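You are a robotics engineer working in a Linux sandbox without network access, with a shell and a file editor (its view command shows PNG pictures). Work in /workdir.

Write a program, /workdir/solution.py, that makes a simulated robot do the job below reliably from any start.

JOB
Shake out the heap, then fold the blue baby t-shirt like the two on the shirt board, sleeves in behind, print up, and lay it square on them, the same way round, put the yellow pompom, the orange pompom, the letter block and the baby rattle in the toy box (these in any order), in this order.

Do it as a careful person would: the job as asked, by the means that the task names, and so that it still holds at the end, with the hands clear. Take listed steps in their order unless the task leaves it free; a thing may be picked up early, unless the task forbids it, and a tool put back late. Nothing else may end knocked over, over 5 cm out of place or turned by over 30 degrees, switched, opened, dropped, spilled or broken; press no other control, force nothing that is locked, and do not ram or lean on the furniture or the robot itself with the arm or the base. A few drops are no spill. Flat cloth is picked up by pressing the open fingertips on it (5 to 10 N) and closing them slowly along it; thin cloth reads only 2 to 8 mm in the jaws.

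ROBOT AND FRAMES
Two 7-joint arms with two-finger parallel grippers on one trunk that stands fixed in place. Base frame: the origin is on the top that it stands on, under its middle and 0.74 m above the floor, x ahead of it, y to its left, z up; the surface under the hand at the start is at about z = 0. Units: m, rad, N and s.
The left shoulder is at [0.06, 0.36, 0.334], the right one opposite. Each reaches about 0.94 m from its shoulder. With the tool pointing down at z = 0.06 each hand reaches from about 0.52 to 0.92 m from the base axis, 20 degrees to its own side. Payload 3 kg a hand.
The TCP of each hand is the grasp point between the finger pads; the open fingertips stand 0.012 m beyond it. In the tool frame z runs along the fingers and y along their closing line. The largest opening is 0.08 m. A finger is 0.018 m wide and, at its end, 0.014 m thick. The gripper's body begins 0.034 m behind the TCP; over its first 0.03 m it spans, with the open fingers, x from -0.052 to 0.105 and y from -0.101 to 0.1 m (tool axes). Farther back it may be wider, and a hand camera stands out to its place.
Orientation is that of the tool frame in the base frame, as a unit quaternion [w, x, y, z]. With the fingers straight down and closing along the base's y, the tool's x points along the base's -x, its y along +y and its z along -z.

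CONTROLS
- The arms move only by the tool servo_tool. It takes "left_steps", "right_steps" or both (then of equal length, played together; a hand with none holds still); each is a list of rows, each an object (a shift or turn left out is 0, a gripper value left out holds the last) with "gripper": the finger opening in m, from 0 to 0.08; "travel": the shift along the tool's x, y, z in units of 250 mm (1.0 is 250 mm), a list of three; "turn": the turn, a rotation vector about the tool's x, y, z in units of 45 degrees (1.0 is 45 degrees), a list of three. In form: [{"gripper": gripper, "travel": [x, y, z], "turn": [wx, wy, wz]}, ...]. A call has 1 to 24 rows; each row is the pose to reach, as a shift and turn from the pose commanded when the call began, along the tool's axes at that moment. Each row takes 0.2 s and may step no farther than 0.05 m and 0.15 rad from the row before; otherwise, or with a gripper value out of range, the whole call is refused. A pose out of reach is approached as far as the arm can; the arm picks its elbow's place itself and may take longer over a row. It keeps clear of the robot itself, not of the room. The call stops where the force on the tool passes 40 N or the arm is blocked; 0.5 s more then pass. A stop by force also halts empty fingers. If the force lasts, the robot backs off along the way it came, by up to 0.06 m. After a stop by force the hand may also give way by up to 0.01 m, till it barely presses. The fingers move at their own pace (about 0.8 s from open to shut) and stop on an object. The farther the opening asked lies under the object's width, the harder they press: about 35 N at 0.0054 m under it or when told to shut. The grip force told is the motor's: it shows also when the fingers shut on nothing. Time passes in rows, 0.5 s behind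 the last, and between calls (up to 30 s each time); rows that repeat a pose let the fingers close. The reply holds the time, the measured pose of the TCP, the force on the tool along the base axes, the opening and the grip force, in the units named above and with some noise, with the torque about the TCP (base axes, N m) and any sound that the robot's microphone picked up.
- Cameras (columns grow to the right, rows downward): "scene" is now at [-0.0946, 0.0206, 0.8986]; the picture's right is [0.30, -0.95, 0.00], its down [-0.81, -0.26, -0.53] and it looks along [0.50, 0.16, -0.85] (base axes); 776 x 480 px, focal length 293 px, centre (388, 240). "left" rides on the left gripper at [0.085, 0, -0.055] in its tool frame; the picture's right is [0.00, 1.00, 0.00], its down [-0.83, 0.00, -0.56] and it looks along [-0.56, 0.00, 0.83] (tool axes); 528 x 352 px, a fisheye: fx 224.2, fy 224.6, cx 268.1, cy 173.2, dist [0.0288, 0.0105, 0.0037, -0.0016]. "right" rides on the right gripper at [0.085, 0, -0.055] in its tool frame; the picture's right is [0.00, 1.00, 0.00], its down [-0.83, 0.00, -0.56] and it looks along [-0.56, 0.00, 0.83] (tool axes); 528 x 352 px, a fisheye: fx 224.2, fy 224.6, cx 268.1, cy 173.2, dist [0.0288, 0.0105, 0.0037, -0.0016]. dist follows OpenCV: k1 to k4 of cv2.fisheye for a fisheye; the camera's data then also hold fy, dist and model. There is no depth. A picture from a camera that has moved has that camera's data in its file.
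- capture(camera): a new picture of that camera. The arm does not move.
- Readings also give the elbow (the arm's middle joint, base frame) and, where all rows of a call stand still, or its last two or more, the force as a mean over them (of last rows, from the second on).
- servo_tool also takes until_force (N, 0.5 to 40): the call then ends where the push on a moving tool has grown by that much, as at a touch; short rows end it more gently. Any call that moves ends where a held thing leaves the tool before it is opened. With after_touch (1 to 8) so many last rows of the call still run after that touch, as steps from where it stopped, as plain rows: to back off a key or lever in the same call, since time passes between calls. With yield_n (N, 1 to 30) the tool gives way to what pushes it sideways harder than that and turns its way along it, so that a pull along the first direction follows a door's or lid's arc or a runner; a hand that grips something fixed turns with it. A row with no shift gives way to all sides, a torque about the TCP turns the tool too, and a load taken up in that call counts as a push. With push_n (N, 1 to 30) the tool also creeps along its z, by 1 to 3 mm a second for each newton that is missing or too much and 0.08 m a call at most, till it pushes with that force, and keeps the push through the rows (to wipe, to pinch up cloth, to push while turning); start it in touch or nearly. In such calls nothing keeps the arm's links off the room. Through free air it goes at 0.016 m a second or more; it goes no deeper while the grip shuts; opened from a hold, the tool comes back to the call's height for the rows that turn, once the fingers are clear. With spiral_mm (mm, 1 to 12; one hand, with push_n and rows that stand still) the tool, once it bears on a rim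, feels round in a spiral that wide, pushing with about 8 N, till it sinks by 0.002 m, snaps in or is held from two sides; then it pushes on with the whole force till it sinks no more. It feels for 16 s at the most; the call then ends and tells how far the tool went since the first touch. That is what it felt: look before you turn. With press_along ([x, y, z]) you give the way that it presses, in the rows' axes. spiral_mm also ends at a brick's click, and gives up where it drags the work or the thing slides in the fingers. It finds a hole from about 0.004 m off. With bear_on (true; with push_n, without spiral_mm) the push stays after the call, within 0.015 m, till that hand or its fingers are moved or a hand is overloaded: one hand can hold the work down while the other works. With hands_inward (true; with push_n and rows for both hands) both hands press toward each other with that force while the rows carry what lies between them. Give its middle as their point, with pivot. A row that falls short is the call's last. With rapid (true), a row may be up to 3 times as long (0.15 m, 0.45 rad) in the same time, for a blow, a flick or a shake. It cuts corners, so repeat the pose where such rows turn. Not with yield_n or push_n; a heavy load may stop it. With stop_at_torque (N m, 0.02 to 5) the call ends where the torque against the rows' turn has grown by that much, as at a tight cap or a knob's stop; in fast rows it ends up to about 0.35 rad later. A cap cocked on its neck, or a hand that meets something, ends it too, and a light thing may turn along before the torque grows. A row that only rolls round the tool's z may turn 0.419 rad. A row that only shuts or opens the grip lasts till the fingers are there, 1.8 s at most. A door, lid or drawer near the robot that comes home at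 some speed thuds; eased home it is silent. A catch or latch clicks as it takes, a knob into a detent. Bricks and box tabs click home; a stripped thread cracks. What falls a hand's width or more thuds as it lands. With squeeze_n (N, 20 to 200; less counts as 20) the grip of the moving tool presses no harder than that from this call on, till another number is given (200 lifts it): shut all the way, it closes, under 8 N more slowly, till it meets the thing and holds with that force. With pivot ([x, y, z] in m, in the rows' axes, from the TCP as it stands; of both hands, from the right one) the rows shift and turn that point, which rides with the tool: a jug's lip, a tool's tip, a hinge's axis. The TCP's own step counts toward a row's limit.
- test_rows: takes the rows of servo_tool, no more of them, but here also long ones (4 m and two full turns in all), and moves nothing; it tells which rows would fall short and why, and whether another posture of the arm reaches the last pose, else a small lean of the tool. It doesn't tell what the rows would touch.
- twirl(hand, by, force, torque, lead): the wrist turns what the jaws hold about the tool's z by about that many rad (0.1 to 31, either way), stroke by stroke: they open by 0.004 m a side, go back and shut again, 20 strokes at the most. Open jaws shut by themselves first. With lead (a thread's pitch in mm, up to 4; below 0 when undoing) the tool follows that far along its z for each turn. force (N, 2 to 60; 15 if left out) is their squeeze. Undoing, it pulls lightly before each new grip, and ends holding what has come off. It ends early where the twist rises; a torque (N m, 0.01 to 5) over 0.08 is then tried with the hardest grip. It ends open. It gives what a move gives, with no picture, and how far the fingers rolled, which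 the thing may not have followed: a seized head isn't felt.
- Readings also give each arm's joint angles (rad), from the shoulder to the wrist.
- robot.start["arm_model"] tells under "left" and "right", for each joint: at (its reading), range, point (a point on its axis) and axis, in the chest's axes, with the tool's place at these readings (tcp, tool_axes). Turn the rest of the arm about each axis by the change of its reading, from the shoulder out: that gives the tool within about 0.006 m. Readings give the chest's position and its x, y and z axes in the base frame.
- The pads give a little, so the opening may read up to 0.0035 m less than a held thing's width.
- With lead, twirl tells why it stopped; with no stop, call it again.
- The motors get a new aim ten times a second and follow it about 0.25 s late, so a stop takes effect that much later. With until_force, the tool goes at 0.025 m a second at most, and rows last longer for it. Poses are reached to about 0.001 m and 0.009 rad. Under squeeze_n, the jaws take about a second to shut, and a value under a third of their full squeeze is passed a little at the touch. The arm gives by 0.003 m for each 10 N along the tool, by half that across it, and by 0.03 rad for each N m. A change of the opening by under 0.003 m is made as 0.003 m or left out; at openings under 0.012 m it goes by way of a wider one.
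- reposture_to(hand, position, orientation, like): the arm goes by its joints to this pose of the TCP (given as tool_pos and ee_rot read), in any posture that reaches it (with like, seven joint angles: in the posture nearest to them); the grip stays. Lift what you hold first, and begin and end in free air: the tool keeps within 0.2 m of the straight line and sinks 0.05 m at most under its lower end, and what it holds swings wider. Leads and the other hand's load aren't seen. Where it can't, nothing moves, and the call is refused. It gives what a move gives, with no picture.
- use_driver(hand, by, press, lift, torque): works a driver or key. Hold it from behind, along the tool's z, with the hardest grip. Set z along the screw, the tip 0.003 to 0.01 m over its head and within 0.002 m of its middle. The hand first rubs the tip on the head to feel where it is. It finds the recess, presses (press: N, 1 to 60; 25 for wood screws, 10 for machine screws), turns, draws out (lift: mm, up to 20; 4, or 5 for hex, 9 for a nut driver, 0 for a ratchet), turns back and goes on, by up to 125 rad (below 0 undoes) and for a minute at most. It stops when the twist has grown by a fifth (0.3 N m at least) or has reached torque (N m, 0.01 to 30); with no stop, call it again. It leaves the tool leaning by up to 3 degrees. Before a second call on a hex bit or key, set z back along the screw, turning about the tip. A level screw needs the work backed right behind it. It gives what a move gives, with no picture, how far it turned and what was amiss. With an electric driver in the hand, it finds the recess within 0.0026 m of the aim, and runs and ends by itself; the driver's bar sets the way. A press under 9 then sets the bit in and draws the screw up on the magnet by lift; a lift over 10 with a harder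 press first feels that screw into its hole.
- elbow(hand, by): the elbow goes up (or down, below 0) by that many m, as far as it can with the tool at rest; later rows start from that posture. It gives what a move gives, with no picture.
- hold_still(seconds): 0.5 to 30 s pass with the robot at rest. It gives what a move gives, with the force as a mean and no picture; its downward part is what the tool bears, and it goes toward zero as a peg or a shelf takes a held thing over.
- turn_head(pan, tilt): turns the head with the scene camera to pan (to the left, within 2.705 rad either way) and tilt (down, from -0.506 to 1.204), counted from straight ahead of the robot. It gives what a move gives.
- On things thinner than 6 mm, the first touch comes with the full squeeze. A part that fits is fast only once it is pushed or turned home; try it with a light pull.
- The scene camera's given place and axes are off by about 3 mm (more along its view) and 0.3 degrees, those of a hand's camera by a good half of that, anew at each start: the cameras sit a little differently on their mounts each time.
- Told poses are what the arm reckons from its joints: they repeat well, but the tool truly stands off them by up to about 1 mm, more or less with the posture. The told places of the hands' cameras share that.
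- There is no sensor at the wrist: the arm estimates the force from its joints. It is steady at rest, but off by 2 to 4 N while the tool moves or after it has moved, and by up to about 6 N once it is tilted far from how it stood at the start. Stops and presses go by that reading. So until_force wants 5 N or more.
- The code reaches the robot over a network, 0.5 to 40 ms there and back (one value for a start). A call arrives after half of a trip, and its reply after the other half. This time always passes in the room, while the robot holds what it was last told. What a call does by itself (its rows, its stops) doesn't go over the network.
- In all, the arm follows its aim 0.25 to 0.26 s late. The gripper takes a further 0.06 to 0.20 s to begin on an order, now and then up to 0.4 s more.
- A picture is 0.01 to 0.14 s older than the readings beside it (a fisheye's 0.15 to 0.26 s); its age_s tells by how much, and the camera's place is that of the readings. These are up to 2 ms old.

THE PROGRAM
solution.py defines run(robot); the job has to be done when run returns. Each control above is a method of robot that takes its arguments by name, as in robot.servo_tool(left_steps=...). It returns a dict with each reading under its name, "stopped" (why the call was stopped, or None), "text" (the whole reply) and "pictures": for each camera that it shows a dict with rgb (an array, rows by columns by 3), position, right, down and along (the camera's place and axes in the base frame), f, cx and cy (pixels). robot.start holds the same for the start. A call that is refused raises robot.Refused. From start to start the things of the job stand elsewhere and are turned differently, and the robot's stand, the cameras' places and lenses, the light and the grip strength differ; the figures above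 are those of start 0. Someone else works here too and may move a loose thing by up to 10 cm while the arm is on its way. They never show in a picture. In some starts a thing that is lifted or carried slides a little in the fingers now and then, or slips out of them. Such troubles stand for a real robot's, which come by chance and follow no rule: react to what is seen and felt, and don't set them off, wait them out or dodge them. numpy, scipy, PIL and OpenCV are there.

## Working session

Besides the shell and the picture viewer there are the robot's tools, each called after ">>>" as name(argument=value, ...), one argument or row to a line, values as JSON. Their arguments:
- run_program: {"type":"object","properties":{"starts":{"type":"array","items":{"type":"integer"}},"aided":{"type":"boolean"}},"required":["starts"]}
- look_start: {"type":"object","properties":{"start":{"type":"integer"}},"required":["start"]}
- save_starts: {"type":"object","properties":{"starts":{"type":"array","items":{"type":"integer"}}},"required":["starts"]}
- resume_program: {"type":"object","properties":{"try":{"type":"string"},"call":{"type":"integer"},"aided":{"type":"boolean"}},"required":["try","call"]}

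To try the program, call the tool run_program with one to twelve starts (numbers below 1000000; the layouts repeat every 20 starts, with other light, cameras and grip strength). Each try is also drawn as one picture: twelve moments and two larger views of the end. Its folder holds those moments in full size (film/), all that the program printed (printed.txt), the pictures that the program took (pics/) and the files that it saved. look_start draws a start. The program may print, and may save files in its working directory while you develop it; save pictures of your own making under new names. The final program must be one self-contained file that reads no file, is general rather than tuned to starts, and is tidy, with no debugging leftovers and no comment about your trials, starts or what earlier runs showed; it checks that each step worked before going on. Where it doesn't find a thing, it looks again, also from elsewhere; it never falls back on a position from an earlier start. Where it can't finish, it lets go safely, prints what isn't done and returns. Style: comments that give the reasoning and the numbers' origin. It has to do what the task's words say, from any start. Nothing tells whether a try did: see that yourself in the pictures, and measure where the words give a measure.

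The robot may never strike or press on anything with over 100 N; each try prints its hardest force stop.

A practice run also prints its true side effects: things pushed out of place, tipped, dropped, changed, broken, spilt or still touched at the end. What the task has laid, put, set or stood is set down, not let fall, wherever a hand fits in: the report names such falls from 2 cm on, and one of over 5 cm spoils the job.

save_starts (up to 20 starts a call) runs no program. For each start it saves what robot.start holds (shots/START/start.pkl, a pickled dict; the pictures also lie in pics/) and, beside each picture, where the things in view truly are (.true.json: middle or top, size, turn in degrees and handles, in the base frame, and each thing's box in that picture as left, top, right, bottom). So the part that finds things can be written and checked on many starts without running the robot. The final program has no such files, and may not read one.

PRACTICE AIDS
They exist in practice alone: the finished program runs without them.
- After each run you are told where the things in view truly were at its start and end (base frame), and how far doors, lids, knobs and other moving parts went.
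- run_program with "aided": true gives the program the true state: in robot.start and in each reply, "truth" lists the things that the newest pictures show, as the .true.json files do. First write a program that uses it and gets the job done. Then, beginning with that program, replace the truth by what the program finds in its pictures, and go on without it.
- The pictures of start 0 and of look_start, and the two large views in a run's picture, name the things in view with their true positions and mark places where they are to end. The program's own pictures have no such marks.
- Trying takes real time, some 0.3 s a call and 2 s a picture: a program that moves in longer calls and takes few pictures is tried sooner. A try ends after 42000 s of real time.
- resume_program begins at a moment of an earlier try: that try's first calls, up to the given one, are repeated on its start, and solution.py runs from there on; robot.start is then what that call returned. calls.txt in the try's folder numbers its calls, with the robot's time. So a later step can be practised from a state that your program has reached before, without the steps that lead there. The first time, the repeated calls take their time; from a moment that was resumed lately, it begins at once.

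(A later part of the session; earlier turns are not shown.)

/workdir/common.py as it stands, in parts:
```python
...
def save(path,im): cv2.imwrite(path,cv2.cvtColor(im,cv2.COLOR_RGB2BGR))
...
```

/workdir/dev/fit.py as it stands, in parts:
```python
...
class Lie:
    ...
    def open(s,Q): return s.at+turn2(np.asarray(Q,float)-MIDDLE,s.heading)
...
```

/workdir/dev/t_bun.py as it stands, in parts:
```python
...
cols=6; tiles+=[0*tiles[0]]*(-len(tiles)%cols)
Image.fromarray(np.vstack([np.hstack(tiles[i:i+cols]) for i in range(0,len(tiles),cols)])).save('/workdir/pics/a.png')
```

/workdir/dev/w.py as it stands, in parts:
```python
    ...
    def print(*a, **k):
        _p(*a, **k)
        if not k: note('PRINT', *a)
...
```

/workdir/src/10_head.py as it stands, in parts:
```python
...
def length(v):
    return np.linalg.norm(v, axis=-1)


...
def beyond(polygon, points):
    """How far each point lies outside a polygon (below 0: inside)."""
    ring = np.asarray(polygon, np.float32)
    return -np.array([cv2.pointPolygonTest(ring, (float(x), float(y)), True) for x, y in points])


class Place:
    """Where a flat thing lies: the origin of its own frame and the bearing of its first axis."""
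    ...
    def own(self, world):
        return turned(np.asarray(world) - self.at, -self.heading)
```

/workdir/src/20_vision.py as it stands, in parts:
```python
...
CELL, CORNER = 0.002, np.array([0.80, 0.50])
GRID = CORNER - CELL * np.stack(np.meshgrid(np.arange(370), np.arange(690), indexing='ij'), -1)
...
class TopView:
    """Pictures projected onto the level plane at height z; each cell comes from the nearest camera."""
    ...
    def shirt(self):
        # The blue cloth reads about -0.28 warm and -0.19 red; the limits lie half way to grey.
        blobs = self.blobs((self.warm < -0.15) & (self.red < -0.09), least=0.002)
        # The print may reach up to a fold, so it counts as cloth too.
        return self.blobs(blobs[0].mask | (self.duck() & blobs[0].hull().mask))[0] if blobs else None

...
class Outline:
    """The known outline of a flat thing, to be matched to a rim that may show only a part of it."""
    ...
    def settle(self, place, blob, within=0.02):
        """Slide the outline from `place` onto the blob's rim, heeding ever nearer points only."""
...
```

```bash
cd /workdir; sed -n '/#176 /,/#186 /p' runs/046_start22/log.txt | cut -c1-250; cat dev/pn.py; cat dev/base.py; cat dev/t_near.py; ls runs/046_start22/pics | head -80 | tr '\n' ' '
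```

```text
   #176 pic right
board [ 0.429 -0.352] -0.2
   #177 [2118s t=309.4] 9 r:[0.553,-0.071,0.273] Fz0 w39.5 e0.60  
   #178 pic right
bundle [ 0.509 -0.096] 31.2 sides [0.173 0.157] fill 0.97 duck [-0.029  0.005] 672 grips [ 0.033  0.068  0.033 -0.064]
   #180 [2127s t=312.7] 13 l:[0.38,0.36,0.3] Fz0 w39.5 e0.63 r:[0.421,-0.521,0.3] Fz0 w39.5 e0.65  
hop to [ 0.429 -0.352] -0.0 leans [0.24, 0.32, 0.24, 0.32] costs [0.013 0.013]
   #182 [2138s t=317.1] 15 l:[0.511,0.019,0.14] Fz-2 w55.4 e0.61 r:[0.613,-0.153,0.139] Fz0 w55.6 e0.58  
   #183 pic left
   #184 pic right
SETBACK the shirt is not where it was left
   #185 [2143s t=318.3] 1 l:[0.511,0.02,0.14] Fz-2 w39.5 e0.61 r:[0.614,-0.152,0.139] Fz0 w39.5 e0.58  
   #187 [2152s t=321.8] 14 l:[0.381,0.361,0.299] Fz-2 w39.5 e0.63 r:[0.42,-0.521,0.299] Fz-0 w39.5 e0.65  
   #189 [2155s t=322.8] 2 l:[0.38,0.361,0.3] Fz-2 w39.5 e0.63 r:[0.421,-0.52,0.3] Fz-0 w39.5 e0.65  
   #190 pic scene
   #191 [2163s t=326.1] 13 r:[0.56,-0.073,0.273] Fz0 w39.5 e0.60  
   #192 pic right
bundle [ 0.509 -0.096] 31.4 sides [0.172 0.157] fill 0.98 duck [-0.029  0.006] 673 grips [ 0.033  0.067  0.033 -0.064]
bring costs [0.018 0.018]
dock cost 0.013
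slide to [ 0.43 -0.35] 0.0
   #193 [2171s t=329.1] 9 r:[0.479,-0.351,0.301] Fz0 w39.5 e0.66  
   #194 pic right
board [ 0.43  -0.351] -0.5
   #195 [2179s t=331.9] 9 r:[0.552,-0.07,0.272] Fz0 w39.5 e0.60  
   #196 pic right
bundle [ 0.51  -0.096] 31.4 sides [0.173 0.157] fill 0.97 duck [-0.029  0.006] 672 grips [ 0.033  0.068  0.033 -0.064]
   #198 [2188s t=335.3] 13 l:[0.38,0.359,0.3] Fz0 w39.5 e0.63 r:[0.42,-0.521,0.299] Fz0 w39.5 e0.65  
hop to [ 0.43  -0.351] -1.0 leans [0.24, 0.32, 0.24, 0.32] costs [0.013 0.013]
   #200 [2197s t=338.9] 15 l:[0.509,0.019,0.14] Fz0 w55.4 e0.61 r:[0.617,-0.153,0.14] Fz-0 w55.6 e0.58  
   #201 pic left
   #202 pic right
SETBACK the shirt is not where it was left
   #203 [2203s t=340.2] 1 l:[0.509,0.019,0.14] Fz0 w39.5 e0.61 r:[0.616,-0.153,0.14] Fz0 w39.5 e0.58  
   #205 [2211s t=343.7] 14 l:[0.381,0.361,0.299] Fz-0 w39.5 e0.63 r:[0.418,-0.52,0.299] Fz2 w39.5 e0.65  
   #207 [2213s t=344.7] 2 l:[0.38,0.36,0.299] Fz-1 w39.5 e0.63 r:[0.421,-0.52,0.3] Fz1 w39.5 e0.65  
   #208 pic scene
   #209 [2222s t=348.1] 13 r:[0.56,-0.072,0.274] Fz1 w39.5 e0.60  
   #210 pic right
bundle [ 0.509 -0.097] 31.4 sides [0.172 0.157] fill 0.98 duck [-0.029  0.005] 668 grips [ 0.033  0.068  0.033 -0.064]
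bring costs [0.018 0.018]
dock cost 0.013
slide to [ 0.43 -0.35] 0.0
   #211 [2231s t=351.2] 9 r:[0.48,-0.35,0.299] Fz0 w39.5 e0.66  
   #212 pic right
board [ 0.429 -0.352] -0.1
   #213 [2238s t=354.0] 9 r:[0.552,-0.071,0.272] Fz0 w39.5 e0.61  
   #214 pic right
bundle [ 0.51  -0.096] 31.4 sides [0.173 0.158] fill 0.97 duck [-0.029  0.005] 674 grips [ 0.032  0.068  0.032 -0.064]
   #216 [2248s t=357.3] 13 l:[0.381,0.359,0.3] Fz0 w39.5 e0.63 r:[0.418,-0.52,0.3] Fz1 w39.5 e0.65  
hop to [ 0.429 -0.352] -0.0 leans [0.24, 0.32, 0.24, 0.32] costs [0.013 0.013]
   #218 [2257s t=360.9] 15 l:[0.509,0.019,0.14] Fz1 w55.4 e0.61 r:[0.617,-0.153,0.138] Fz1 w55.6 e0.58  
   #219 pic left
   #220 pic right
SETBACK the shirt is not where it was left
   #221 [2262s t=362.1] 1 l:[0.509,0.019,0.14] Fz1 w39.5 e0.61 r:[0.617,-0.153,0.139] Fz1 w39.5 e0.58  
   #223 [2273s t=366.2] 14 l:[0.38,0.359,0.301] Fz-3 w39.5 e0.63 r:[0.422,-0.52,0.3] Fz1 w39.5 e0.65  
   #225 [2278s t=368.0] 2 l:[0.38,0.36,0.301] Fz-2 w39.5 e0.63 r:[0.419,-0.52,0.301] Fz-0 w39.5 e0.65  
   #226 pic scene
   #227 [2289s t=372.0] 13 r:[0.561,-0.074,0.272] Fz-0 w39.5 e0.60  
   #228 pic right
bundle [ 0.51  -0.097] 31.4 sides [0.172 0.157] fill 0.98 duck [-0.029  0.005] 661 grips [ 0.033  0.067  0.033 -0.064]
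bring costs [0.018 0.018]
dock cost 0.013
slide to [ 0.43 -0.35] 0.0
   #229 [2300s t=376.1] 9 r:[0.479,-0.349,0.299] Fz1 w39.5 e0.66  
   #230 pic right
board [ 0.429 -0.351] -0.4
   #231 [2310s t=379.6] 9 r:[0.552,-0.073,0.273] Fz2 w39.5 e0.61  
   #232 pic right
bundle [ 0.509 -0.097] 31.3 sides [0.172 0.157] fill 0.97 duck [-0.029  0.005] 657 grips [ 0.033  0.067  0.033 -0.064]
   #234 [2321s t=383.6] 13 l:[0.38,0.36,0.301] Fz-2 w39.5 e0.63 r:[0.422,-0.519,0.3] Fz0 w39.5 e0.65  
hop to [ 0.429 -0.351] -0.0 leans [0.32, 0.24, 0.24, 0.32] costs [0.013 0.013]
   #236 [2332s t=388.0] 15 l:[0.504,0.026,0.14] Fz0 w55.4 e0.62 r:[0.611,-0.147,0.141] Fz1 w55.6 e0.59  
   #237 pic left
   #238 pic right
SETBACK the shirt is not where it was left
   #239 [2337s t=389.2] 1 l:[0.504,0.026,0.14] Fz0 w39.5 e0.62 r:[0.611,-0.147,0.141] Fz1 w39.5 e0.59  
   #241 [2346s t=392.9] 14 l:[0.38,0.361,0.299] Fz-1 w39.5 e0.63 r:[0.42,-0.52,0.3] Fz1 w39.5 e0.64  
   #243 [2349s t=393.9] 2 l:[0.38,0.36,0.3] Fz-0 w39.5 e0.63 r:[0.421,-0.52,0.3] Fz1 w39.5 e0.64  
   #244 pic scene
   #245 [2358s t=397.3] 13 r:[0.561,-0.074,0.273] Fz1 w39.5 e0.60  
   #246 pic right
bundle [ 0.51  -0.096] 31.3 sides [0.172 0.157] fill 0.98 duck [-0.029  0.005] 673 grips [ 0.033  0.068  0.033 -0.064]
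bring costs [0.018 0.018]
dock cost 0.013
slide to [ 0.43 -0.35] 0.0
   #247 [2367s t=400.5] 9 r:[0.479,-0.35,0.3] Fz-1 w39.5 e0.66  
   #248 pic right
board [ 0.431 -0.352] -0.1
   #249 [2374s t=403.2] 9 r:[0.552,-0.071,0.274] Fz3 w39.5 e0.61  
   #250 pic right
bundle [ 0.51  -0.096] 31.6 sides [0.172 0.158] fill 0.97 duck [-0.029  0.006] 668 grips [ 0.033  0.068  0.033 -0.064]
   #252 [2385s t=407.3] 13 l:[0.38,0.36,0.3] Fz-2 w39.5 e0.63 r:[0.422,-0.52,0.299] Fz-0 w39.5 e0.65  
hop to [ 0.431 -0.352] -0.0 leans [0.32, 0.24, 0.24, 0.32] costs [0.013 0.013]
   #254 [2395s t=411.7] 15 l:[0.505,0.028,0.139] Fz-0 w55.4 e0.62 r:[0.613,-0.147,0.141] Fz0 w55.6 e0.59  
   #255 pic left
   #256 pic right
SETBACK the shirt is not where it was left
   #257 [2400s t=412.8] 1 l:[0.505,0.028,0.139] Fz1 w39.5 e0.62 r:[0.613,-0.147,0.141] Fz0 w39.5 e0.59  
   #259 [2409s t=417.0] 14 l:[0.382,0.36,0.301] Fz-1 w39.5 e0.63 r:[0.419,-0.519,0.299] Fz1 w39.5 e0.64  
   #261 [2414s t=418.7] 2 l:[0.38,0.36,0.3] Fz-1 w39.5 e0.63 r:[0.419,-0.521,0.3] Fz1 w39.5 e0.64  
   #262 pic scene
   #263 [2423s t=422.1] 13 r:[0.56,-0.072,0.275] Fz1 w39.5 e0.60  
   #264 pic right
bundle [ 0.509 -0.096] 31.3 sides [0.173 0.157] fill 0.98 duck [-0.029  0.006] 671 grips [ 0.033  0.068  0.033 -0.064]
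SETBACK the folded shirt does not come to lie square on the pile
   #265 [2426s t=423.0] 1 l:[0.38,0.36,0.3] Fz-0 w39.5 e0.63 r:[0.56,-0.073,0.275] Fz1 w39.5 e0.60  
   #267 [2435s t=426.9] 13 l:[0.38,0.36,0.3] Fz-1 w39.5 e0.63 r:[0.42,-0.519,0.3] Fz0 w39.5 e0.64  
   #269 [2439s t=428.7] 2 l:[0.381,0.36,0.3] Fz-2 w39.5 e0.63 r:[0.419,-0.52,0.3] Fz0 w39.5 e0.64  
   #270 pic scene
slide to [ 0.431 -0.52 ] -0.0
   #271 [2445s t=430.8] 6 r:[0.481,-0.351,0.301] Fz-0 w39.5 e0.66  
   #272 pic right
board [ 0.43  -0.352] -0.3
push [1.571 1.5   0.022] to [ 0.43  -0.374] 1.6
   #274 [2457s t=435.2] 17 r:[0.408,-0.22,0.035] Fz1 w79.6 e0.61  
   #275 [2460s t=436.6] 2 until_force r:[0.407,-0.222,0.016] Fz1 w79.6 e0.60  
   #276 [2467s t=438.9] 8 r:[0.403,-0.251,0.149] Fz-0 w79.6 e0.66  
   #277 [2474s t=442.5] 15 r:[0.479,-0.376,0.301] Fz-0 w39.5 e0.66  
   #278 pic right
board [ 0.43  -0.371] 0.6
push [1.571 0.    0.148] to [ 0.432 -0.519] 0.6
   #280 [2487s t=447.1] 17 r:[0.429,-0.241,0.034] Fz1 w79.6 e0.61  
   #281 [2490s t=448.4] 2 until_force r:[0.428,-0.242,0.016] Fz2 w79.6 e0.60  
   #282 [2503s t=452.0] 14 r:[0.431,-0.394,0.15] Fz0 w79.6 e0.66  
   #283 [2513s t=456.1] 18 r:[0.478,-0.538,0.3] Fz0 w39.5 e0.65  
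   #284 pic right
board [ 0.431 -0.515] -0.3
   #286 [2521s t=458.7] 8 l:[0.38,0.36,0.3] Fz-0 w39.5 e0.63 r:[0.42,-0.52,0.3] Fz0 w39.5 e0.64  
   #287 pic scene
open_out: area 0.0269 shown 0.24 flat False up False holds [] at [0.507 0.003] 121.0
   #288 [2530s t=462.1] 13 l:[0.499,-0.087,0.277] Fz-0 w39.5 e0.61  
   #289 pic left
   #291 [2538s t=465.0] 11 l:[0.402,-0.078,0.141] Fz0 w47.6 e0.60  
   #292 pic left
   #293 [2546s t=466.2] 3 l:[0.406,-0.084,0.044] Fz-0 w47.6 e0.55  
   #294 [2582s t=468.1] 4 until_force l:[0.405,-0.084,0.022] Fz2 w47.6 e0.53 stopped in row 4 (left hand): the force on the tool changed by as much as was asked; the commanded pose now li 
   #295 [2622s t=470.1] 7 push_n l:[0.428,-0.09,0.02] Fz9 w4.7 e0.52  
   #296 [2639s t=470.8] 1 l:[0.428,-0.09,0.021] Fz4 w4.7 e0.52  
   #297 [2712s t=474.2] 14 l:[0.451,-0.005,0.529] Fz-2 w4.2 e0.65  
   #298 [2749s t=476.1] 7 rapid l:[0.45,-0.005,0.529] Fz-1 w4.2 e0.65  
   #299 [2829s t=480.3] 18 l:[0.212,-0.025,0.04] Fz-0 w4.2 e0.60  
   #300 [2851s t=481.2] 1 l:[0.211,-0.025,0.04] Fz-0 w18.2 e0.60  
   #301 [2885s t=483.0] 6 l:[0.212,-0.025,0.129] Fz-2 w40.0 e0.65  
   #303 [2904s t=486.4] 14 l:[0.377,0.36,0.301] Fz-0 w40.0 e0.63 r:[0.42,-0.52,0.3] Fz1 w39.5 e0.64  
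   #304 pic scene
   #306 [2913s t=490.2] 15 r:[0.448,-0.014,0.138] Fz2 w39.5 e0.62  
   #307 pic right
   #308 [2916s t=491.5] 3 r:[0.438,-0.015,0.045] Fz0 w39.5 e0.58  
   #309 [2937s t=493.6] 4 until_force r:[0.437,-0.014,0.016] Fz4 w39.5 e0.56 stopped in row 4 (right hand): the force on the tool changed by as much as was asked; the commanded pose now l 
   #310 [2969s t=495.5] 7 push_n r:[0.418,-0.016,0.016] Fz6 w2.3 e0.57  
   #311 [2980s t=496.3] 1 r:[0.417,-0.016,0.016] Fz4 w2.3 e0.57  
   #312 [3028s t=500.0] 16 r:[0.269,-0.024,0.55] Fz-0 w2.3 e0.65  
   #313 [3056s t=502.0] 7 rapid r:[0.268,-0.023,0.55] Fz-0 w2.3 e0.65  
   #314 [3122s t=506.3] 19 r:[0.628,-0.028,0.05] Fz2 w2.3 e0.51  
   #315 [3137s t=507.2] elbow hand by l:[0.378,0.36,0.301] Fz-1 w40.0 e0.63 r:[0.628,-0.028,0.05] Fz1 w2.3 e0.51  SHORT
      WHY  | [-0.0, -0.72, 0.0, 2.8, 0.0, 1.05, -0.8] [0.61, 0.74, -0.09, 1.76, 0.1, 0.65, 0.48] [-0.08, 0.36, 0.63] [0.29, -0.21, 0.51]
   #316 pic scene
   #318 [3201s t=510.7] 14 l:[0.257,-0.06,0.14] Fz-0 w40.0 e0.64  
   #319 pic left
   #320 [3223s t=512.0] 3 l:[0.257,-0.063,0.044] Fz1 w40.0 e0.59  
   #321 [3256s t=514.1] 4 until_force l:[0.258,-0.063,0.017] Fz3 w40.0 e0.57 stopped in row 4 (left hand): the force on the tool changed by as much as was asked; the commanded pose now li 
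   #322 [3286s t=516.0] 7 push_n l:[0.277,-0.064,0.016] Fz8 w2.6 e0.57  
   #323 [3299s t=516.8] 1 l:[0.277,-0.064,0.017] Fz3 w2.6 e0.57  
   #324 [3340s t=519.8] 12 l:[0.321,0.178,0.36] Fz-2 w2.6 e0.62 r:[0.58,-0.029,0.36] Fz-0 w2.1 e0.63  
   #325 [3361s t=521.8] 5 until_force l:[0.295,0.199,0.359] Fz-1 w2.6 e0.60 r:[0.606,-0.049,0.361] Fz-1 w2.1 e0.62  
stretch to [ 0.34  -0.115] 340.0 way -164.0 cost 0.051
   #327 [3447s t=530.3] 10 l:[0.529,0.137,0.358] Fz-1 w2.6 e0.66 r:[0.637,-0.246,0.357] Fz1 w2.1 e0.66  
   #328 [3473s t=532.6] 5 rapid l:[0.529,0.137,0.358] Fz0 w2.6 e0.66 r:[0.637,-0.246,0.357] Fz1 w2.1 e0.66  
   #329 [3524s t=536.4] 16 l:[0.244,0.058,0.02] Fz1 w2.6 e0.61 r:[0.352,-0.326,0.02] Fz1 w2.1 e0.62  
   #330 [3544s t=537.4] 1 l:[0.244,0.059,0.021] Fz2 w16.4 e0.61 r:[0.352,-0.326,0.02] Fz0 w16.1 e0.62  
   #331 [3566s t=539.3] 7 l:[0.214,0.05,0.111] Fz-1 w40.6 e0.65 r:[0.323,-0.334,0.109] Fz1 w40.3 e0.66  
   #333 [3573s t=543.5] 17 l:[0.381,0.358,0.301] Fz-1 w40.6 e0.63 r:[0.421,-0.52,0.3] Fz1 w40.3 e0.62  
   #334 [3577s t=545.7] reposture_to hand position orientation like l:[0.382,0.358,0.301] Fz0 w40.6 e0.63 r:[0.42,-0.52,0.3] Fz0 w40.3 e0.66  
   #335 pic scene
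open_out: area 0.0671 shown 0.53 flat False up False holds [0, 2, 3] at [ 0.326 -0.11 ] 198.0
lay_out 0 to [ 0.42  -0.135] 210.0 cost 0.033 best 0.033 crossing [18. 30.]
   #341 [3646s t=569.3] 14 l:[0.456,0.035,0.139] Fz1 w40.6 e0.62 r:[0.53,-0.191,0.14] Fz1 w40.3 e0.63  
   #342 pic left
   #343 pic right
   #344 [3651s t=570.6] 3 l:[0.447,0.044,0.046] Fz-1 w40.6 e0.58 r:[0.511,-0.175,0.045] Fz0 w40.3 e0.59  
   #345 [3670s t=572.8] 4 until_force l:[0.446,0.046,0.016] Fz3 w40.6 e0.56 r:[0.51,-0.168,0.016] Fz1 w40.3 e0.57 stopped in row 4 (right hand): the force on the tool changed by as much as was asked; the commanded pose now l 
   #346 [3707s t=574.7] 7 push_n l:[0.428,0.04,0.016] Fz7 w2.9 e0.57 r:[0.491,-0.173,0.016] Fz6 w2.9 e0.58  
   #347 [3724s t=575.5] 1 l:[0.426,0.041,0.016] Fz1 w2.9 e0.57 r:[0.49,-0.174,0.016] Fz4 w2.9 e0.58  
   #348 [3804s t=580.2] 20 l:[0.161,-0.155,0.428] Fz-1 w2.6 e0.65 r:[0.274,-0.349,0.428] Fz-0 w2.9 e0.61  
   #349 [3830s t=581.8] 5 rapid l:[0.162,-0.155,0.428] Fz-2 w2.6 e0.65 r:[0.274,-0.349,0.428] Fz-1 w2.9 e0.61  
   #350 [3914s t=586.8] 18 l:[0.481,0.03,0.02] Fz-1 w2.6 e0.55 r:[0.593,-0.163,0.02] Fz0 w2.9 e0.54  
   #351 [3930s t=587.7] 1 l:[0.481,0.03,0.02] Fz-1 w16.6 e0.55 r:[0.593,-0.163,0.02] Fz0 w16.9 e0.54  
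   #352 [3953s t=590.2] 7 l:[0.507,0.045,0.11] Fz-1 w39.5 e0.60 r:[0.619,-0.148,0.109] Fz1 w39.8 e0.57  
   #354 [3962s t=594.4] 14 l:[0.38,0.359,0.3] Fz-1 w39.5 e0.63 r:[0.421,-0.52,0.3] Fz-0 w39.8 e0.65  
   #355 pic scene
open_out: area 0.0902 shown 0.74 flat True up False holds [0, 1, 2] at [ 0.417 -0.149] 213.0
   #356 [3972s t=598.4] 12 r:[0.464,-0.123,0.419] Fz0 w39.8 e0.65  
   #357 pic right
close: flat True area 0.087 [ 0.414 -0.149] 212.2 costs [0.003, 0.0, 0.0, 0.0]
   #359 [3981s t=601.5] 12 l:[0.38,0.36,0.3] Fz0 w39.5 e0.63 r:[0.418,-0.521,0.301] Fz1 w39.8 e0.65  
side 1 edges [0.128 0.129 0.13  0.13  0.142 0.163 0.161 0.149]
fold leans [0.0]
   #365 [3988s t=604.1] 8 r:[0.446,-0.312,0.141] Fz-1 w39.8 e0.66  
   #366 pic right
   #367 [3993s t=605.4] 3 r:[0.442,-0.306,0.045] Fz1 w39.8 e0.62  
   #368 [4022s t=607.5] 4 until_force r:[0.442,-0.307,0.017] Fz2 w39.8 e0.60 stopped in row 4 (right hand): the force on the tool changed by as much as was asked; the commanded pose now l 
   #369 [4067s t=609.5] 7 push_n r:[0.431,-0.292,0.016] Fz6 w4.4 e0.60  
   #370 [4085s t=610.2] 1 r:[0.43,-0.291,0.016] Fz2 w4.4 e0.60  
   #371 [4137s t=612.4] 8 r:[0.374,-0.218,0.027] Fz1 w4.4 e0.62  
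   #372 [4159s t=613.4] 1 r:[0.374,-0.218,0.027] Fz0 w18.5 e0.62  
   #373 [4200s t=615.3] 7 r:[0.356,-0.194,0.116] Fz1 w39.5 e0.66  
   #374 [4210s t=617.9] 10 r:[0.458,-0.122,0.42] Fz0 w39.5 e0.66  
   #375 pic right
side 1 edges [0.07  0.071 0.071 0.071 0.072 0.072 0.076 0.082]
side -1 edges [0.126 0.128 0.128 0.128 0.13  0.158 0.159 0.146]
fold leans [0.0]
   #377 [4218s t=620.6] 10 r:[0.274,-0.053,0.14] Fz2 w39.5 e0.66  
   #378 pic right
   #379 [4226s t=621.9] 3 r:[0.278,-0.053,0.044] Fz1 w39.5 e0.62  
   #380 [4267s t=623.9] 4 until_force r:[0.277,-0.052,0.018] Fz3 w39.5 e0.60 stopped in row 4 (right hand): the force on the tool changed by as much as was asked; the commanded pose now l 
   #381 [4311s t=625.9] 7 push_n r:[0.285,-0.069,0.018] Fz7 w2.9 e0.60  
   #382 [4331s t=626.6] 1 r:[0.286,-0.069,0.019] Fz4 w2.9 e0.60  
   #383 [4381s t=628.8] 8 r:[0.332,-0.161,0.031] Fz0 w2.9 e0.62  
   #384 [4404s t=629.8] 1 r:[0.332,-0.161,0.031] Fz0 w16.9 e0.62  
   #385 [4435s t=631.7] 7 r:[0.347,-0.187,0.121] Fz1 w39.8 e0.66  
   #386 [4441s t=634.3] 10 r:[0.456,-0.123,0.42] Fz1 w39.8 e0.65  
   #387 pic right
side -1 edges [0.059 0.062 0.063 0.067 0.068 0.069 0.07  0.077]
strip [ 0.417 -0.151] 211.8 sides [0.327 0.147] fill 0.93
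< truncated lines 227-251 >
...d [ 0.43  -0.515] 0.1
push [4.712 0.    0.162] to [ 0.43  -0.353] 0.1
   #409 [4782s t=675.2] 13 r:[0.429,-0.644,0.035] Fz1 w79.6 e0.56  
   #410 [4786s t=676.5] 2 until_force r:[0.43,-0.643,0.015] Fz1 w79.6 e0.54  
   #411 [4800s t=680.3] 15 r:[0.43,-0.478,0.151] Fz1 w79.6 e0.64  
   #412 [4808s t=683.9] 15 r:[0.48,-0.351,0.301] Fz0 w39.5 e0.65  
   #413 pic right
board [ 0.428 -0.359] 0.6
   #414 [4816s t=686.9] 9 r:[0.542,-0.071,0.273] Fz1 w39.5 e0.60  
   #415 pic right
bundle [ 0.5   -0.096] 32.1 sides [0.162 0.146] fill 0.95 duck [-0.031  0.006] 655 grips [ 0.034  0.06   0.034 -0.06 ]
   #417 [4825s t=690.2] 13 l:[0.38,0.36,0.3] Fz-1 w40.3 e0.63 r:[0.419,-0.52,0.3] Fz1 w39.5 e0.57  
   #418 [4831s t=692.7] reposture_to hand position orientation like l:[0.38,0.36,0.3] Fz-1 w40.3 e0.63 r:[0.42,-0.52,0.3] Fz1 w39.5 e0.66  
hop to [ 0.428 -0.359] 1.0 leans [0.32, 0.24, 0.24, 0.32] costs [0.014 0.014]
   #420 [4840s t=696.3] 15 l:[0.501,0.021,0.14] Fz-0 w56.2 e0.62 r:[0.601,-0.14,0.139] Fz1 w55.6 e0.59  
   #421 pic left
   #422 pic right
   #423 [4846s t=697.9] 3 l:[0.52,-0.001,0.045] Fz-1 w56.2 e0.55 r:[0.592,-0.118,0.044] Fz-1 w55.6 e0.54  
   #424 [4884s t=699.9] 4 until_force l:[0.521,-0.01,0.02] Fz2 w56.2 e0.53 r:[0.587,-0.114,0.019] Fz1 w55.6 e0.52 stopped in row 4 (left hand): the force on the tool changed by as much as was asked; the commanded pose now li 
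   #425 [4952s t=702.0] 7 push_n l:[0.499,-0.026,0.018] Fz4 w6.0 e0.53 r:[0.564,-0.127,0.018] Fz10 w4.7 e0.54  
   #426 [4984s t=702.7] 1 l:[0.498,-0.026,0.018] Fz2 w6.0 e0.53 r:[0.563,-0.128,0.019] Fz6 w4.7 e0.54  
   #427 [5180s t=708.2] 24 l:[0.376,-0.299,0.162] Fz-0 w4.4 e0.53 r:[0.376,-0.418,0.163] Fz0 w4.7 e0.66  
   #428 [5245s t=710.2] 7 l:[0.459,-0.299,0.074] Fz0 w4.4 e0.45 r:[0.459,-0.418,0.073] Fz2 w4.7 e0.63  
   #429 [5280s t=711.1] 1 l:[0.458,-0.299,0.073] Fz0 w18.5 e0.45 r:[0.459,-0.419,0.073] Fz0 w18.7 e0.63  
   #430 [5329s t=713.1] 7 l:[0.488,-0.299,0.163] Fz-0 w40.6 e0.48 r:[0.488,-0.418,0.163] Fz-1 w39.8 e0.65  
   #432 [5344s t=718.3] 19 l:[0.383,0.361,0.296] Fz-0 w40.6 e0.63  
   #433 [5350s t=721.8] 15 r:[0.479,-0.359,0.32] Fz0 w39.8 e0.66  
   #434 pic right
bundle [ 0.432 -0.361] 1.5 sides [0.174 0.144] fill 0.97 duck [-0.029  0.005] 664 grips [ 0.032  0.059  0.032 -0.061]
   #435 [5352s t=722.9] 2 r:[0.478,-0.358,0.3] Fz2 w39.8 e0.66  
   #436 pic right
board [ 0.428 -0.359] 0.6
over [-0.005 -0.008  0.002 -0.011] turn 0.8
SETBACK the shirt is not folded neatly
   #437 [5356s t=724.1] 1 l:[0.383,0.361,0.296] Fz-0 w40.6 e0.63 r:[0.478,-0.358,0.3] Fz2 w39.8 e0.66  
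   #439 [5359s t=725.9] 6 l:[0.38,0.36,0.3] Fz-1 w40.6 e0.63 r:[0.419,-0.52,0.3] Fz1 w39.8 e0.65  
   #441 [5362s t=726.9] 2 l:[0.38,0.36,0.3] Fz-1 w40.6 e0.63 r:[0.42,-0.519,0.299] Fz1 w39.8 e0.65  
   #442 pic scene
   #443 [5367s t=728.6] 5 r:[0.449,-0.392,0.28] Fz1 w39.8 e0.66  
   #444 pic right
   #446 [5372s t=730.5] 6 r:[0.516,-0.421,0.186] Fz1 w47.6 e0.65  
   #447 pic right
   #448 [5380s t=731.8] 3 r:[0.51,-0.418,0.091] Fz0 w47.6 e0.62  
   #449 [5421s t=733.8] 4 until_force r:[0.51,-0.418,0.068] Fz4 w47.8 e0.61 stopped in row 4 (right hand): the force on the tool changed by as much as was asked; the commanded pose now l 
   #450 [5456s t=735.7] 7 push_n r:[0.492,-0.405,0.066] Fz6 w0.0 e0.62  
   #451 [5468s t=736.5] 1 r:[0.492,-0.404,0.067] Fz4 w0.0 e0.62  
SETBACK the cloth is not in the jaws
   #452 [5499s t=738.5] 1 l:[0.38,0.36,0.3] Fz-1 w40.6 e0.62 r:[0.492,-0.405,0.068] Fz2 w39.8 e0.62  
   #454 [5514s t=740.8] 8 l:[0.38,0.36,0.3] Fz-2 w40.6 e0.63 r:[0.416,-0.518,0.297] Fz1 w40.0 e0.65  
PRINT Not done with the shirt: the shirt does not lie neatly folded on the pile.
   #456 [5516s t=741.8] 2 l:[0.38,0.36,0.3] Fz-1 w40.6 e0.63 r:[0.421,-0.519,0.3] Fz1 w40.0 e0.65  
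   #457 pic scene
slide to [ 0.392 -0.341] 4.0
   #458 [5520s t=743.9] 6 r:[0.478,-0.359,0.301] Fz-0 w40.0 e0.66  
   #459 pic right
board [ 0.428 -0.359] 0.6
push [4.712 4.5   0.12 ] to [ 0.395 -0.245] 31.6
   #461 [5530s t=749.5] 17 r:[0.498,-0.49,0.034] Fz-0 w80.1 e0.59  
   #462 [5532s t=750.9] 2 until_force r:[0.498,-0.488,0.016] Fz1 w80.1 e0.58  
   #463 [5559s t=754.0] 12 r:[0.517,-0.316,0.151] Fz-1 w80.1 e0.63  
   #464 [5564s t=757.2] 13 r:[0.443,-0.232,0.3] Fz0 w40.0 e0.66  
   #465 pic right
board [ 0.396 -0.251] 32.0
push [ 0.    -3.5    0.029] to [ 0.371 -0.265] 26.2
   #467 [5571s t=760.1] 8 r:[0.548,-0.219,0.035] Fz1 w80.1 e0.55  
   #468 [5574s t=761.4] 2 until_force r:[0.548,-0.219,0.015] Fz2 w80.1 e0.54  
   #469 [5591s t=763.8] 8 r:[0.519,-0.252,0.15] Fz-0 w80.1 e0.62  
   #470 [5594s t=765.6] 6 r:[0.419,-0.25,0.299] Fz1 w40.0 e0.66  
   #471 pic right
board [ 0.375 -0.263] 27.0
push [ 1.571 -5.5    0.078] to [ 0.395 -0.338] 2.5
   #473 [5604s t=770.3] 18 r:[0.378,-0.117,0.036] Fz1 w80.1 e0.60  
   #474 [5607s t=771.6] 3 until_force r:[0.377,-0.117,0.015] Fz4 w80.1 e0.59  
   #475 [5632s t=774.4] 10 r:[0.457,-0.21,0.15] Fz0 w80.1 e0.65  
   #476 [5637s t=777.9] 15 r:[0.445,-0.334,0.3] Fz0 w40.0 e0.66  
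   #477 pic right
board [ 0.406 -0.34 ] 8.3
   #479 [5642s t=780.2] 6 l:[0.38,0.36,0.3] Fz0 w40.6 e0.63 r:[0.418,-0.52,0.3] Fz1 w40.0 e0.65  
   #480 [5649s t=784.4] 18 l:[0.402,0.586,0.399] Fz-1 w40.6 e0.63 r:[0.342,0.106,0.338] Fz1 w40.0 e0.65  
   #481 pic right
   #482 pic left
   #484 [5656s t=787.0] 8 r:[0.277,0.23,0.14] Fz2 w35.1 e0.56  
   #485 pic right
   #486 [5659s t=788.1] 2 r:[0.277,0.231,0.075] Fz2 w35.1 e0.53  
   #487 [5663s t=790.6] 5 until_force r:[0.277,0.23,0.027] Fz2 w35.1 e0.50  
   #488 [5665s t=791.7] 1 r:[0.276,0.23,0.027] Fz2 w10.7 e0.50  
   #489 [5668s t=792.7] 2 r:[0.277,0.231,0.105] Fz-0 w10.7 e0.55  
   #491 [5675s t=796.0] 12 r:[0.428,0.216,0.104] Fz1 w10.7 e0.52  
   #492 pic left
   #493 [5684s t=800.0] 8 until_force r:[0.429,0.216,0.031] Fz2 w10.7 e0.48 stopped in row 8 (right hand): the force on the tool changed by as much as was asked; the commanded pose now l 
   #494 [5686s t=800.9] 1 r:[0.429,0.216,0.031] Fz2 w25.5 e0.48  
   #495 [5688s t=802.1] 3 r:[0.428,0.216,0.14] Fz1 w25.5 e0.54  
   #496 [5694s t=805.5] 14 l:[0.399,0.586,0.4] Fz-1 w40.6 e0.63 r:[0.339,0.107,0.34] Fz1 w25.5 e0.65  
   #497 pic right
   #498 pic left
   #500 [5701s t=808.3] 9 r:[0.293,0.318,0.141] Fz1 w57.7 e0.50  
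   #501 pic right
   #502 [5704s t=809.5] 2 r:[0.292,0.321,0.076] Fz2 w57.7 e0.47  
   #503 [5708s t=811.8] 5 until_force r:[0.293,0.319,0.033] Fz1 w57.7 e0.44  
   #504 [5710s t=812.9] 1 r:[0.293,0.319,0.033] Fz1 w36.1 e0.44  
   #505 [5712s t=813.9] 2 r:[0.292,0.319,0.104] Fz-0 w36.1 e0.49  
   #507 [5717s t=815.6] 4 r:[0.422,0.313,0.105] Fz0 w35.9 e0.44  
   #508 pic left
   #509 [5727s t=819.4] 8 until_force r:[0.423,0.313,0.037] Fz2 w35.9 e0.40 stopped in row 8 (right hand): the force on the tool changed by as much as was asked; the commanded pose now l 
   #510 [5729s t=820.5] 1 r:[0.423,0.313,0.037] Fz1 w48.9 e0.40  
   #511 [5731s t=821.7] 3 r:[0.422,0.312,0.14] Fz0 w48.9 e0.46  
   #512 [5736s t=824.1] 9 l:[0.398,0.586,0.4] Fz-1 w40.6 e0.63 r:[0.338,0.106,0.339] Fz-1 w48.9 e0.65  
   #513 pic right
   #514 pic left
   #516 [5744s t=826.9] 9 r:[0.225,0.284,0.14] Fz1 w65.0 e0.55  
   #517 pic right
   #518 [5747s t=828.0] 2 r:[0.208,0.301,0.075] Fz1 w65.0 e0.51  
   #519 [5752s t=830.5] 5 until_force r:[0.197,0.311,0.028] Fz1 w65.0 e0.47  
   #520 [5756s t=832.2] 1 r:[0.197,0.31,0.028] Fz1 w19.5 e0.47  
   #521 [5759s t=833.4] 3 r:[0.214,0.294,0.105] Fz-0 w19.0 e0.52  
   #523 [5765s t=836.0] 7 r:[0.423,0.27,0.105] Fz0 w19.0 e0.49  
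   #524 pic left
   #525 [5777s t=840.1] 8 until_force r:[0.424,0.268,0.031] Fz1 w19.0 e0.44 stopped in row 8 (right hand): the force on the tool changed by as much as was asked; the commanded pose now l 
   #526 [5779s t=841.2] 1 r:[0.423,0.268,0.031] Fz1 w56.2 e0.44  
   #527 [5782s t=842.4] 3 r:[0.423,0.268,0.14] Fz-0 w56.2 e0.50  
   #528 [5785s t=844.7] 8 l:[0.397,0.586,0.4] Fz-1 w40.6 e0.63 r:[0.336,0.107,0.34] Fz0 w56.2 e0.65  
   #529 pic right
   #530 pic left
   #532 [5792s t=847.4] 8 r:[0.202,0.196,0.14] Fz2 w65.0 e0.60  
   #533 pic right
   #534 [5795s t=848.6] 2 r:[0.203,0.21,0.075] Fz0 w65.0 e0.57  
   #535 [5799s t=851.1] 5 until_force r:[0.203,0.217,0.029] Fz2 w65.0 e0.54  
   #536 [5802s t=852.8] 1 r:[0.203,0.217,0.029] Fz1 w19.0 e0.54  
   #537 [5805s t=853.7] 2 r:[0.202,0.204,0.104] Fz-1 w19.0 e0.59  
   #539 [5814s t=857.6] 13 r:[0.383,0.285,0.105] Fz1 w19.0 e0.49  
   #540 pic left
   #541 [5824s t=861.5] 8 until_force r:[0.384,0.283,0.033] Fz2 w19.0 e0.45 stopped in row 8 (right hand): the force on the tool changed by as much as was asked; the commanded pose now l 
   #542 [5827s t=862.7] 1 r:[0.384,0.283,0.033] Fz2 w55.9 e0.45  
   #543 [5829s t=863.9] 3 r:[0.384,0.283,0.14] Fz1 w55.9 e0.51  
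   #544 [5834s t=867.2] 14 l:[0.397,0.586,0.4] Fz-0 w40.6 e0.62 r:[0.338,0.107,0.341] Fz0 w55.9 e0.65  
   #545 pic right
   #547 [5844s t=872.5] 18 l:[0.379,0.36,0.3] Fz-1 w40.6 e0.63 r:[0.418,-0.52,0.301] Fz-0 w39.8 e0.65  
END
# pn.py run call... : picture numbers of capture calls
import sys,re,glob,os
r=sys.argv[1]; files=sorted(f for f in glob.glob(f'runs/{r}/pics/*.png') if '/000_' not in f); k=0; out=[]
for l in open(f'runs/{r}/log.txt'):
    m=re.match(r'\s+#(\d+) pic',l)
    if m:
        if m[1] in sys.argv[2:]: out.append(os.path.basename(files[k])[:3])
        k+=1
print(','.join(out))
import time, json
import numpy as np, cv2
from scipy.spatial.transform import Rotation as Rot
HANDS=('left','right')
_LOG=open('log.txt','a')
def note(*a,**k): print(*a,file=_LOG,flush=True)
DOWN=np.diag([-1.,1.,-1.])
def rz(a): return Rot.from_rotvec([0,0,a]).as_matrix()
def rot(v): return Rot.from_rotvec(v).as_matrix()
def down(yaw=0.): return rz(yaw)@DOWN
def frame(z,x):
    z=np.array(z,float); z/=np.linalg.norm(z); x=np.array(x,float); x=x-z*(x@z); x/=np.linalg.norm(x)
    return np.stack([x,np.cross(z,x),z],1)
class Rig:
    def __init__(s,robot):
        s.r=robot; s.last=robot.start; s.t0=time.time()
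    def pose(s,h):
        q=s.last[h+'_ee_rot']
        return np.array(s.last[h+'_tool_pos'],float),Rot.from_quat([q[1],q[2],q[3],q[0]]).as_matrix()
    def call(s,name,**kw):
        r=getattr(s.r,name)(**kw)
        if 'left_tool_pos' in r: s.last=r
        return r
    def log(s,*a):
        l=s.last
        note(f"[{time.time()-s.t0:6.0f}s t={l['t']:.1f}]",*a,'|',' '.join(f"{h[0]}:{np.round(l[h+'_tool_pos'],3).tolist()} F{np.round(l[h+'_force'],1).tolist()} w{l[h+'_gripper_width']:.4f} g{l[h+'_grip_force']:.0f}" for h in HANDS),l['stopped'] or '',flush=True)
    def rows(s,h,poses):
        p0,R0=s.pose(h); out=[]
        for p,R,g in poses:
            row={'travel':(R0.T@(np.array(p)-p0)/0.25).tolist(),'turn':(Rot.from_matrix(R0.T@R).as_rotvec()/(np.pi/4)).tolist()}
            if g is not None: row['gripper']=float(g)
            out.append(row)
        return out
    def play(s,paths,**kw):
        n=len(next(iter(paths.values())))
        for k in range(0,n,24):
            r=s.call('servo_tool',**{h+'_steps':s.rows(h,P[k:k+24]) for h,P in paths.items()},**kw)
            if r['stopped']: break
        return r
    def move(s,step=0.045,turn=0.135,hold=0,kw={},**goals):
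        """goals: hand=(p,R,g) or list of these"""
        goals={h:(g if isinstance(g,list) else [g]) for h,g in goals.items()}
        cur={h:s.pose(h) for h in goals}; paths={h:[] for h in goals}
        for k in range(len(next(iter(goals.values())))):
            n=1; seg={}
            for h in goals:
                p,R,g=goals[h][k]; p0,R0=cur[h]
                p=p0 if p is None else np.array(p,float); R=R0 if R is None else R
                w=Rot.from_matrix(R@R0.T).as_rotvec()
                n=max(n,int(np.ceil(np.linalg.norm(p-p0)/step)),int(np.ceil(np.linalg.norm(w)/turn)))
                seg[h]=(p0,R0,p,w,g); cur[h]=(p,R)
            for h,(p0,R0,p,w,g) in seg.items():
                paths[h]+=[(p0+(p-p0)*i/n,rot(w*i/n)@R0,g) for i in range(1,n+1)]
        for h in paths: paths[h]+=[paths[h][-1]]*hold
        return s.play(paths,**kw)
    def grip(s,n=1,kw={},**g):
        return s.call('servo_tool',**{h+'_steps':[{'gripper':v}]*n for h,v in g.items()},**kw)
    def look(s,cam='scene'):
        r=s.call('capture',camera=cam)
        for t in r.get('truth',[]) or []:
            if 'blue' in t['name']: note('   truth',cam,json.dumps({k:t[k] for k in ('own_corners','neck','lies_open','top_z') if k in t}))
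        return r['pictures'][cam]
import sys,re,glob,os,json
for f in sorted(glob.glob('/workdir/src/[1-2]*.py')): exec(open(f).read())
from PIL import Image
np.set_printoptions(precision=3,suppress=True,linewidth=200)
def load(f):
    p=json.load(open(f[:-4]+'.json')); p['rgb']=np.array(Image.open(f).convert('RGB')); return p
for r in sys.argv[1:]:
    files=sorted(f for f in glob.glob(f'runs/{r}/pics/*.png') if '/000_' not in f); k=0; pic=None; prev=''
    for l in open(f'runs/{r}/log.txt'):
        m=re.match(r'\s+#\d+ pic (\w+)',l)
        if m:
            k+=1
            if pic and prev=='left' and m[1]=='right':
                far=TopView([load(pic)],g+0.008).shirt(); out=[]
                for z in (0.004,0.012,0.018):
                    near=TopView([load(files[k-2]),load(files[k-1])],g+z).shirt()
                    known=Outline(far.polygon-far.centre); sh=known.settle(Place(far.centre,0),near)
                    out.append(f'{np.round((sh.at-far.centre)*1000)} {np.degrees(sh.heading):4.1f} fit {np.mean(np.abs(beyond(known.polygon, sh.own(near.rim))) < 0.008):.2f}')
                print(r,kind,' | '.join(out)); pic=None
            prev=m[1]
        t=re.search(r'"centre":\[[^,]*,[^,]*,([^\]]*)',l)
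        if t: gz=0.046 if float(t[1])>0.045 else 0
        if re.match('strip|bundle',l): pic=files[k-1]; kind=l[:6]; g=gz
        elif re.match('open_out',l): pic=None
000_left.json 000_left.png 000_right.json 000_right.png 000_scene.json 000_scene.png 005_scene.json 005_scene.png 007_left.json 007_left.png 013_scene.json 013_scene.png 015_right.json 015_right.png 023_right.json 023_right.png 027_scene.json 027_scene.png 029_left.json 029_left.png 032_left.json 032_left.png 048_scene.json 048_scene.png 051_right.json 051_right.png 063_scene.json 063_scene.png 066_left.json 066_left.png 087_scene.json 087_scene.png 094_left.json 094_left.png 095_right.json 095_right.png 110_scene.json 110_scene.png 112_right.json 112_right.png 122_left.json 122_left.png 123_right.json 123_right.png 137_scene.json 137_scene.png 139_right.json 139_right.png 148_right.json 148_right.png 159_right.json 159_right.png 162_right.json 162_right.png 172_right.json 172_right.png 177_left.json 177_left.png 178_right.json 178_right.png 192_right.json 192_right.png 194_right.json 194_right.png 201_right.json 201_right.png 208_right.json 208_right.png 210_right.json 210_right.png 215_left.json 215_left.png 216_right.json 216_right.png 223_scene.json 223_scene.png 225_right.json 225_right.png 227_right.json 227_right.png 
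```

```bash
cd /workdir; cat > dev/t_near2.py <<'EOF'
import sys,re,glob,os,json
for f in sorted(glob.glob('/workdir/src/[1-2]*.py')): exec(open(f).read())
from PIL import Image
np.set_printoptions(precision=3,suppress=True,linewidth=200)
def load(f):
    p=json.load(open(f[:-4]+'.json')); p['rgb']=np.array(Image.open(f).convert('RGB')); return p
ims=[]
for r in sys.argv[1:]:
    files=sorted(f for f in glob.glob(f'runs/{r}/pics/*.png') if '/000_' not in f); k=0; pic=None; prev=''; g=0
    for l in open(f'runs/{r}/log.txt'):
        m=re.match(r'\s+#(\d+) pic (\w+)',l)
        if m:
            k+=1
            if pic and prev=='left' and m[2]=='right':
                far=TopView([load(pic)],g+0.008).shirt(); out=[]
                for z in (0.004,0.012):
                    near=TopView([load(files[k-2]),load(files[k-1])],g+z).shirt()
                    known=Outline(far.polygon-far.centre); sh=known.settle(Place(far.centre,0),near)
                    ins=beyond(far.polygon,near.rim)
                    seen=near.view.seen
                    out.append(f'{np.round((sh.at-far.centre)*1000)} {np.degrees(sh.heading):4.1f} fit {np.mean(np.abs(beyond(known.polygon, sh.own(near.rim))) < 0.008):.2f} cov {(far.mask&near.mask).sum()/(far.mask&seen).sum():.2f} extra {(near.mask&~far.mask).sum()/near.mask.sum():.2f} c {np.round((near.centre-GRID[far.mask&seen].mean(0))*1000)}')
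                    if z==0.004:
                        im=np.clip(near.view.rgb,0,255).astype(np.uint8).copy(); cv2.drawContours(im,[far.ring],-1,(255,0,0),1); cv2.drawContours(im,[near.ring],-1,(0,255,0),1)
                        c=np.round((CORNER-far.centre)/CELL).astype(int); im=np.pad(im,((100,100),(100,100),(0,0)))[c[0]:c[0]+200,c[1]:c[1]+200].copy(); cv2.putText(im,r[-2:]+' '+m[1],(2,12),0,0.4,(255,255,0)); ims.append(im)
                print(r,m[1],kind,' | '.join(out)); pic=None
            prev=m[2]
        if re.match('strip|bundle',l):
            pic=files[k-1]; kind=l[:6]; at=np.array(re.search(r'\[(.*?)\]',l)[1].split(),float); g=0.046 if kind=='bundle' and length(at-board)<0.06 else 0
        elif l.startswith('board'): board=np.array(re.search(r'\[(.*?)\]',l)[1].split(),float)
        elif re.match('open_out',l): pic=None
C=7
while len(ims)%C: ims.append(ims[0]*0)
Image.fromarray(np.vstack([np.hstack(ims[i:i+C]) for i in range(0,len(ims),C)])).save('pics/a.png')
EOF
python3 dev/t_near2.py 046_start22 046_start25 046_start31 046_start35 046_start36 046_start37 | cut -c5-200
```

```text
start22 150 strip  [-4. -1.] -0.1 fit 0.86 cov 0.97 extra 0.05 c [4. 3.] | [-3. -1.] -0.0 fit 0.91 cov 0.98 extra 0.06 c [-3. -1.]
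start22 184 bundle [-13.  -8.]  1.3 fit 0.77 cov 0.95 extra 0.09 c [-7. -3.] | [-3. -6.] -2.8 fit 0.82 cov 0.97 extra 0.08 c [-5. -2.]
start22 202 bundle [-14.  -9.]  1.4 fit 0.77 cov 0.94 extra 0.09 c [-8. -3.] | [-4. -6.] -2.5 fit 0.83 cov 0.97 extra 0.09 c [-5. -2.]
start22 220 bundle [-13.  -8.]  1.5 fit 0.78 cov 0.94 extra 0.09 c [-8. -3.] | [-4. -6.] -2.9 fit 0.81 cov 0.97 extra 0.08 c [-5. -2.]
start22 238 bundle [-14.  -8.]  1.3 fit 0.75 cov 0.96 extra 0.08 c [-7. -2.] | [-3. -5.] -2.7 fit 0.83 cov 0.98 extra 0.09 c [-4. -0.]
start22 256 bundle [-13.  -8.]  1.2 fit 0.80 cov 0.95 extra 0.09 c [-8. -3.] | [-4. -5.] -2.8 fit 0.84 cov 0.97 extra 0.09 c [-5. -1.]
start22 393 strip  [-6. -2.] -0.4 fit 0.86 cov 0.97 extra 0.04 c [1. 2.] | [-5. -0.]  0.5 fit 0.87 cov 0.99 extra 0.07 c [-4. -2.]
start22 422 bundle [-10. -10.]  4.2 fit 0.71 cov 0.89 extra 0.09 c [-6. -5.] | [-4. -4.]  2.0 fit 0.95 cov 0.95 extra 0.06 c [-3. -3.]Traceback (most recent call last):
  File "/workdir/dev/t_near2.py", line 18, in <module>
    known=Outline(far.polygon-far.centre); sh=known.settle(Place(far.centre,0),near)
                                              ~~~~~~~~~~~~^^^^^^^^^^^^^^^^^^^^^^^^^^
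  File "<string>", line 149, in settle
AttributeError: 'NoneType' object has no attribute 'rim'
```

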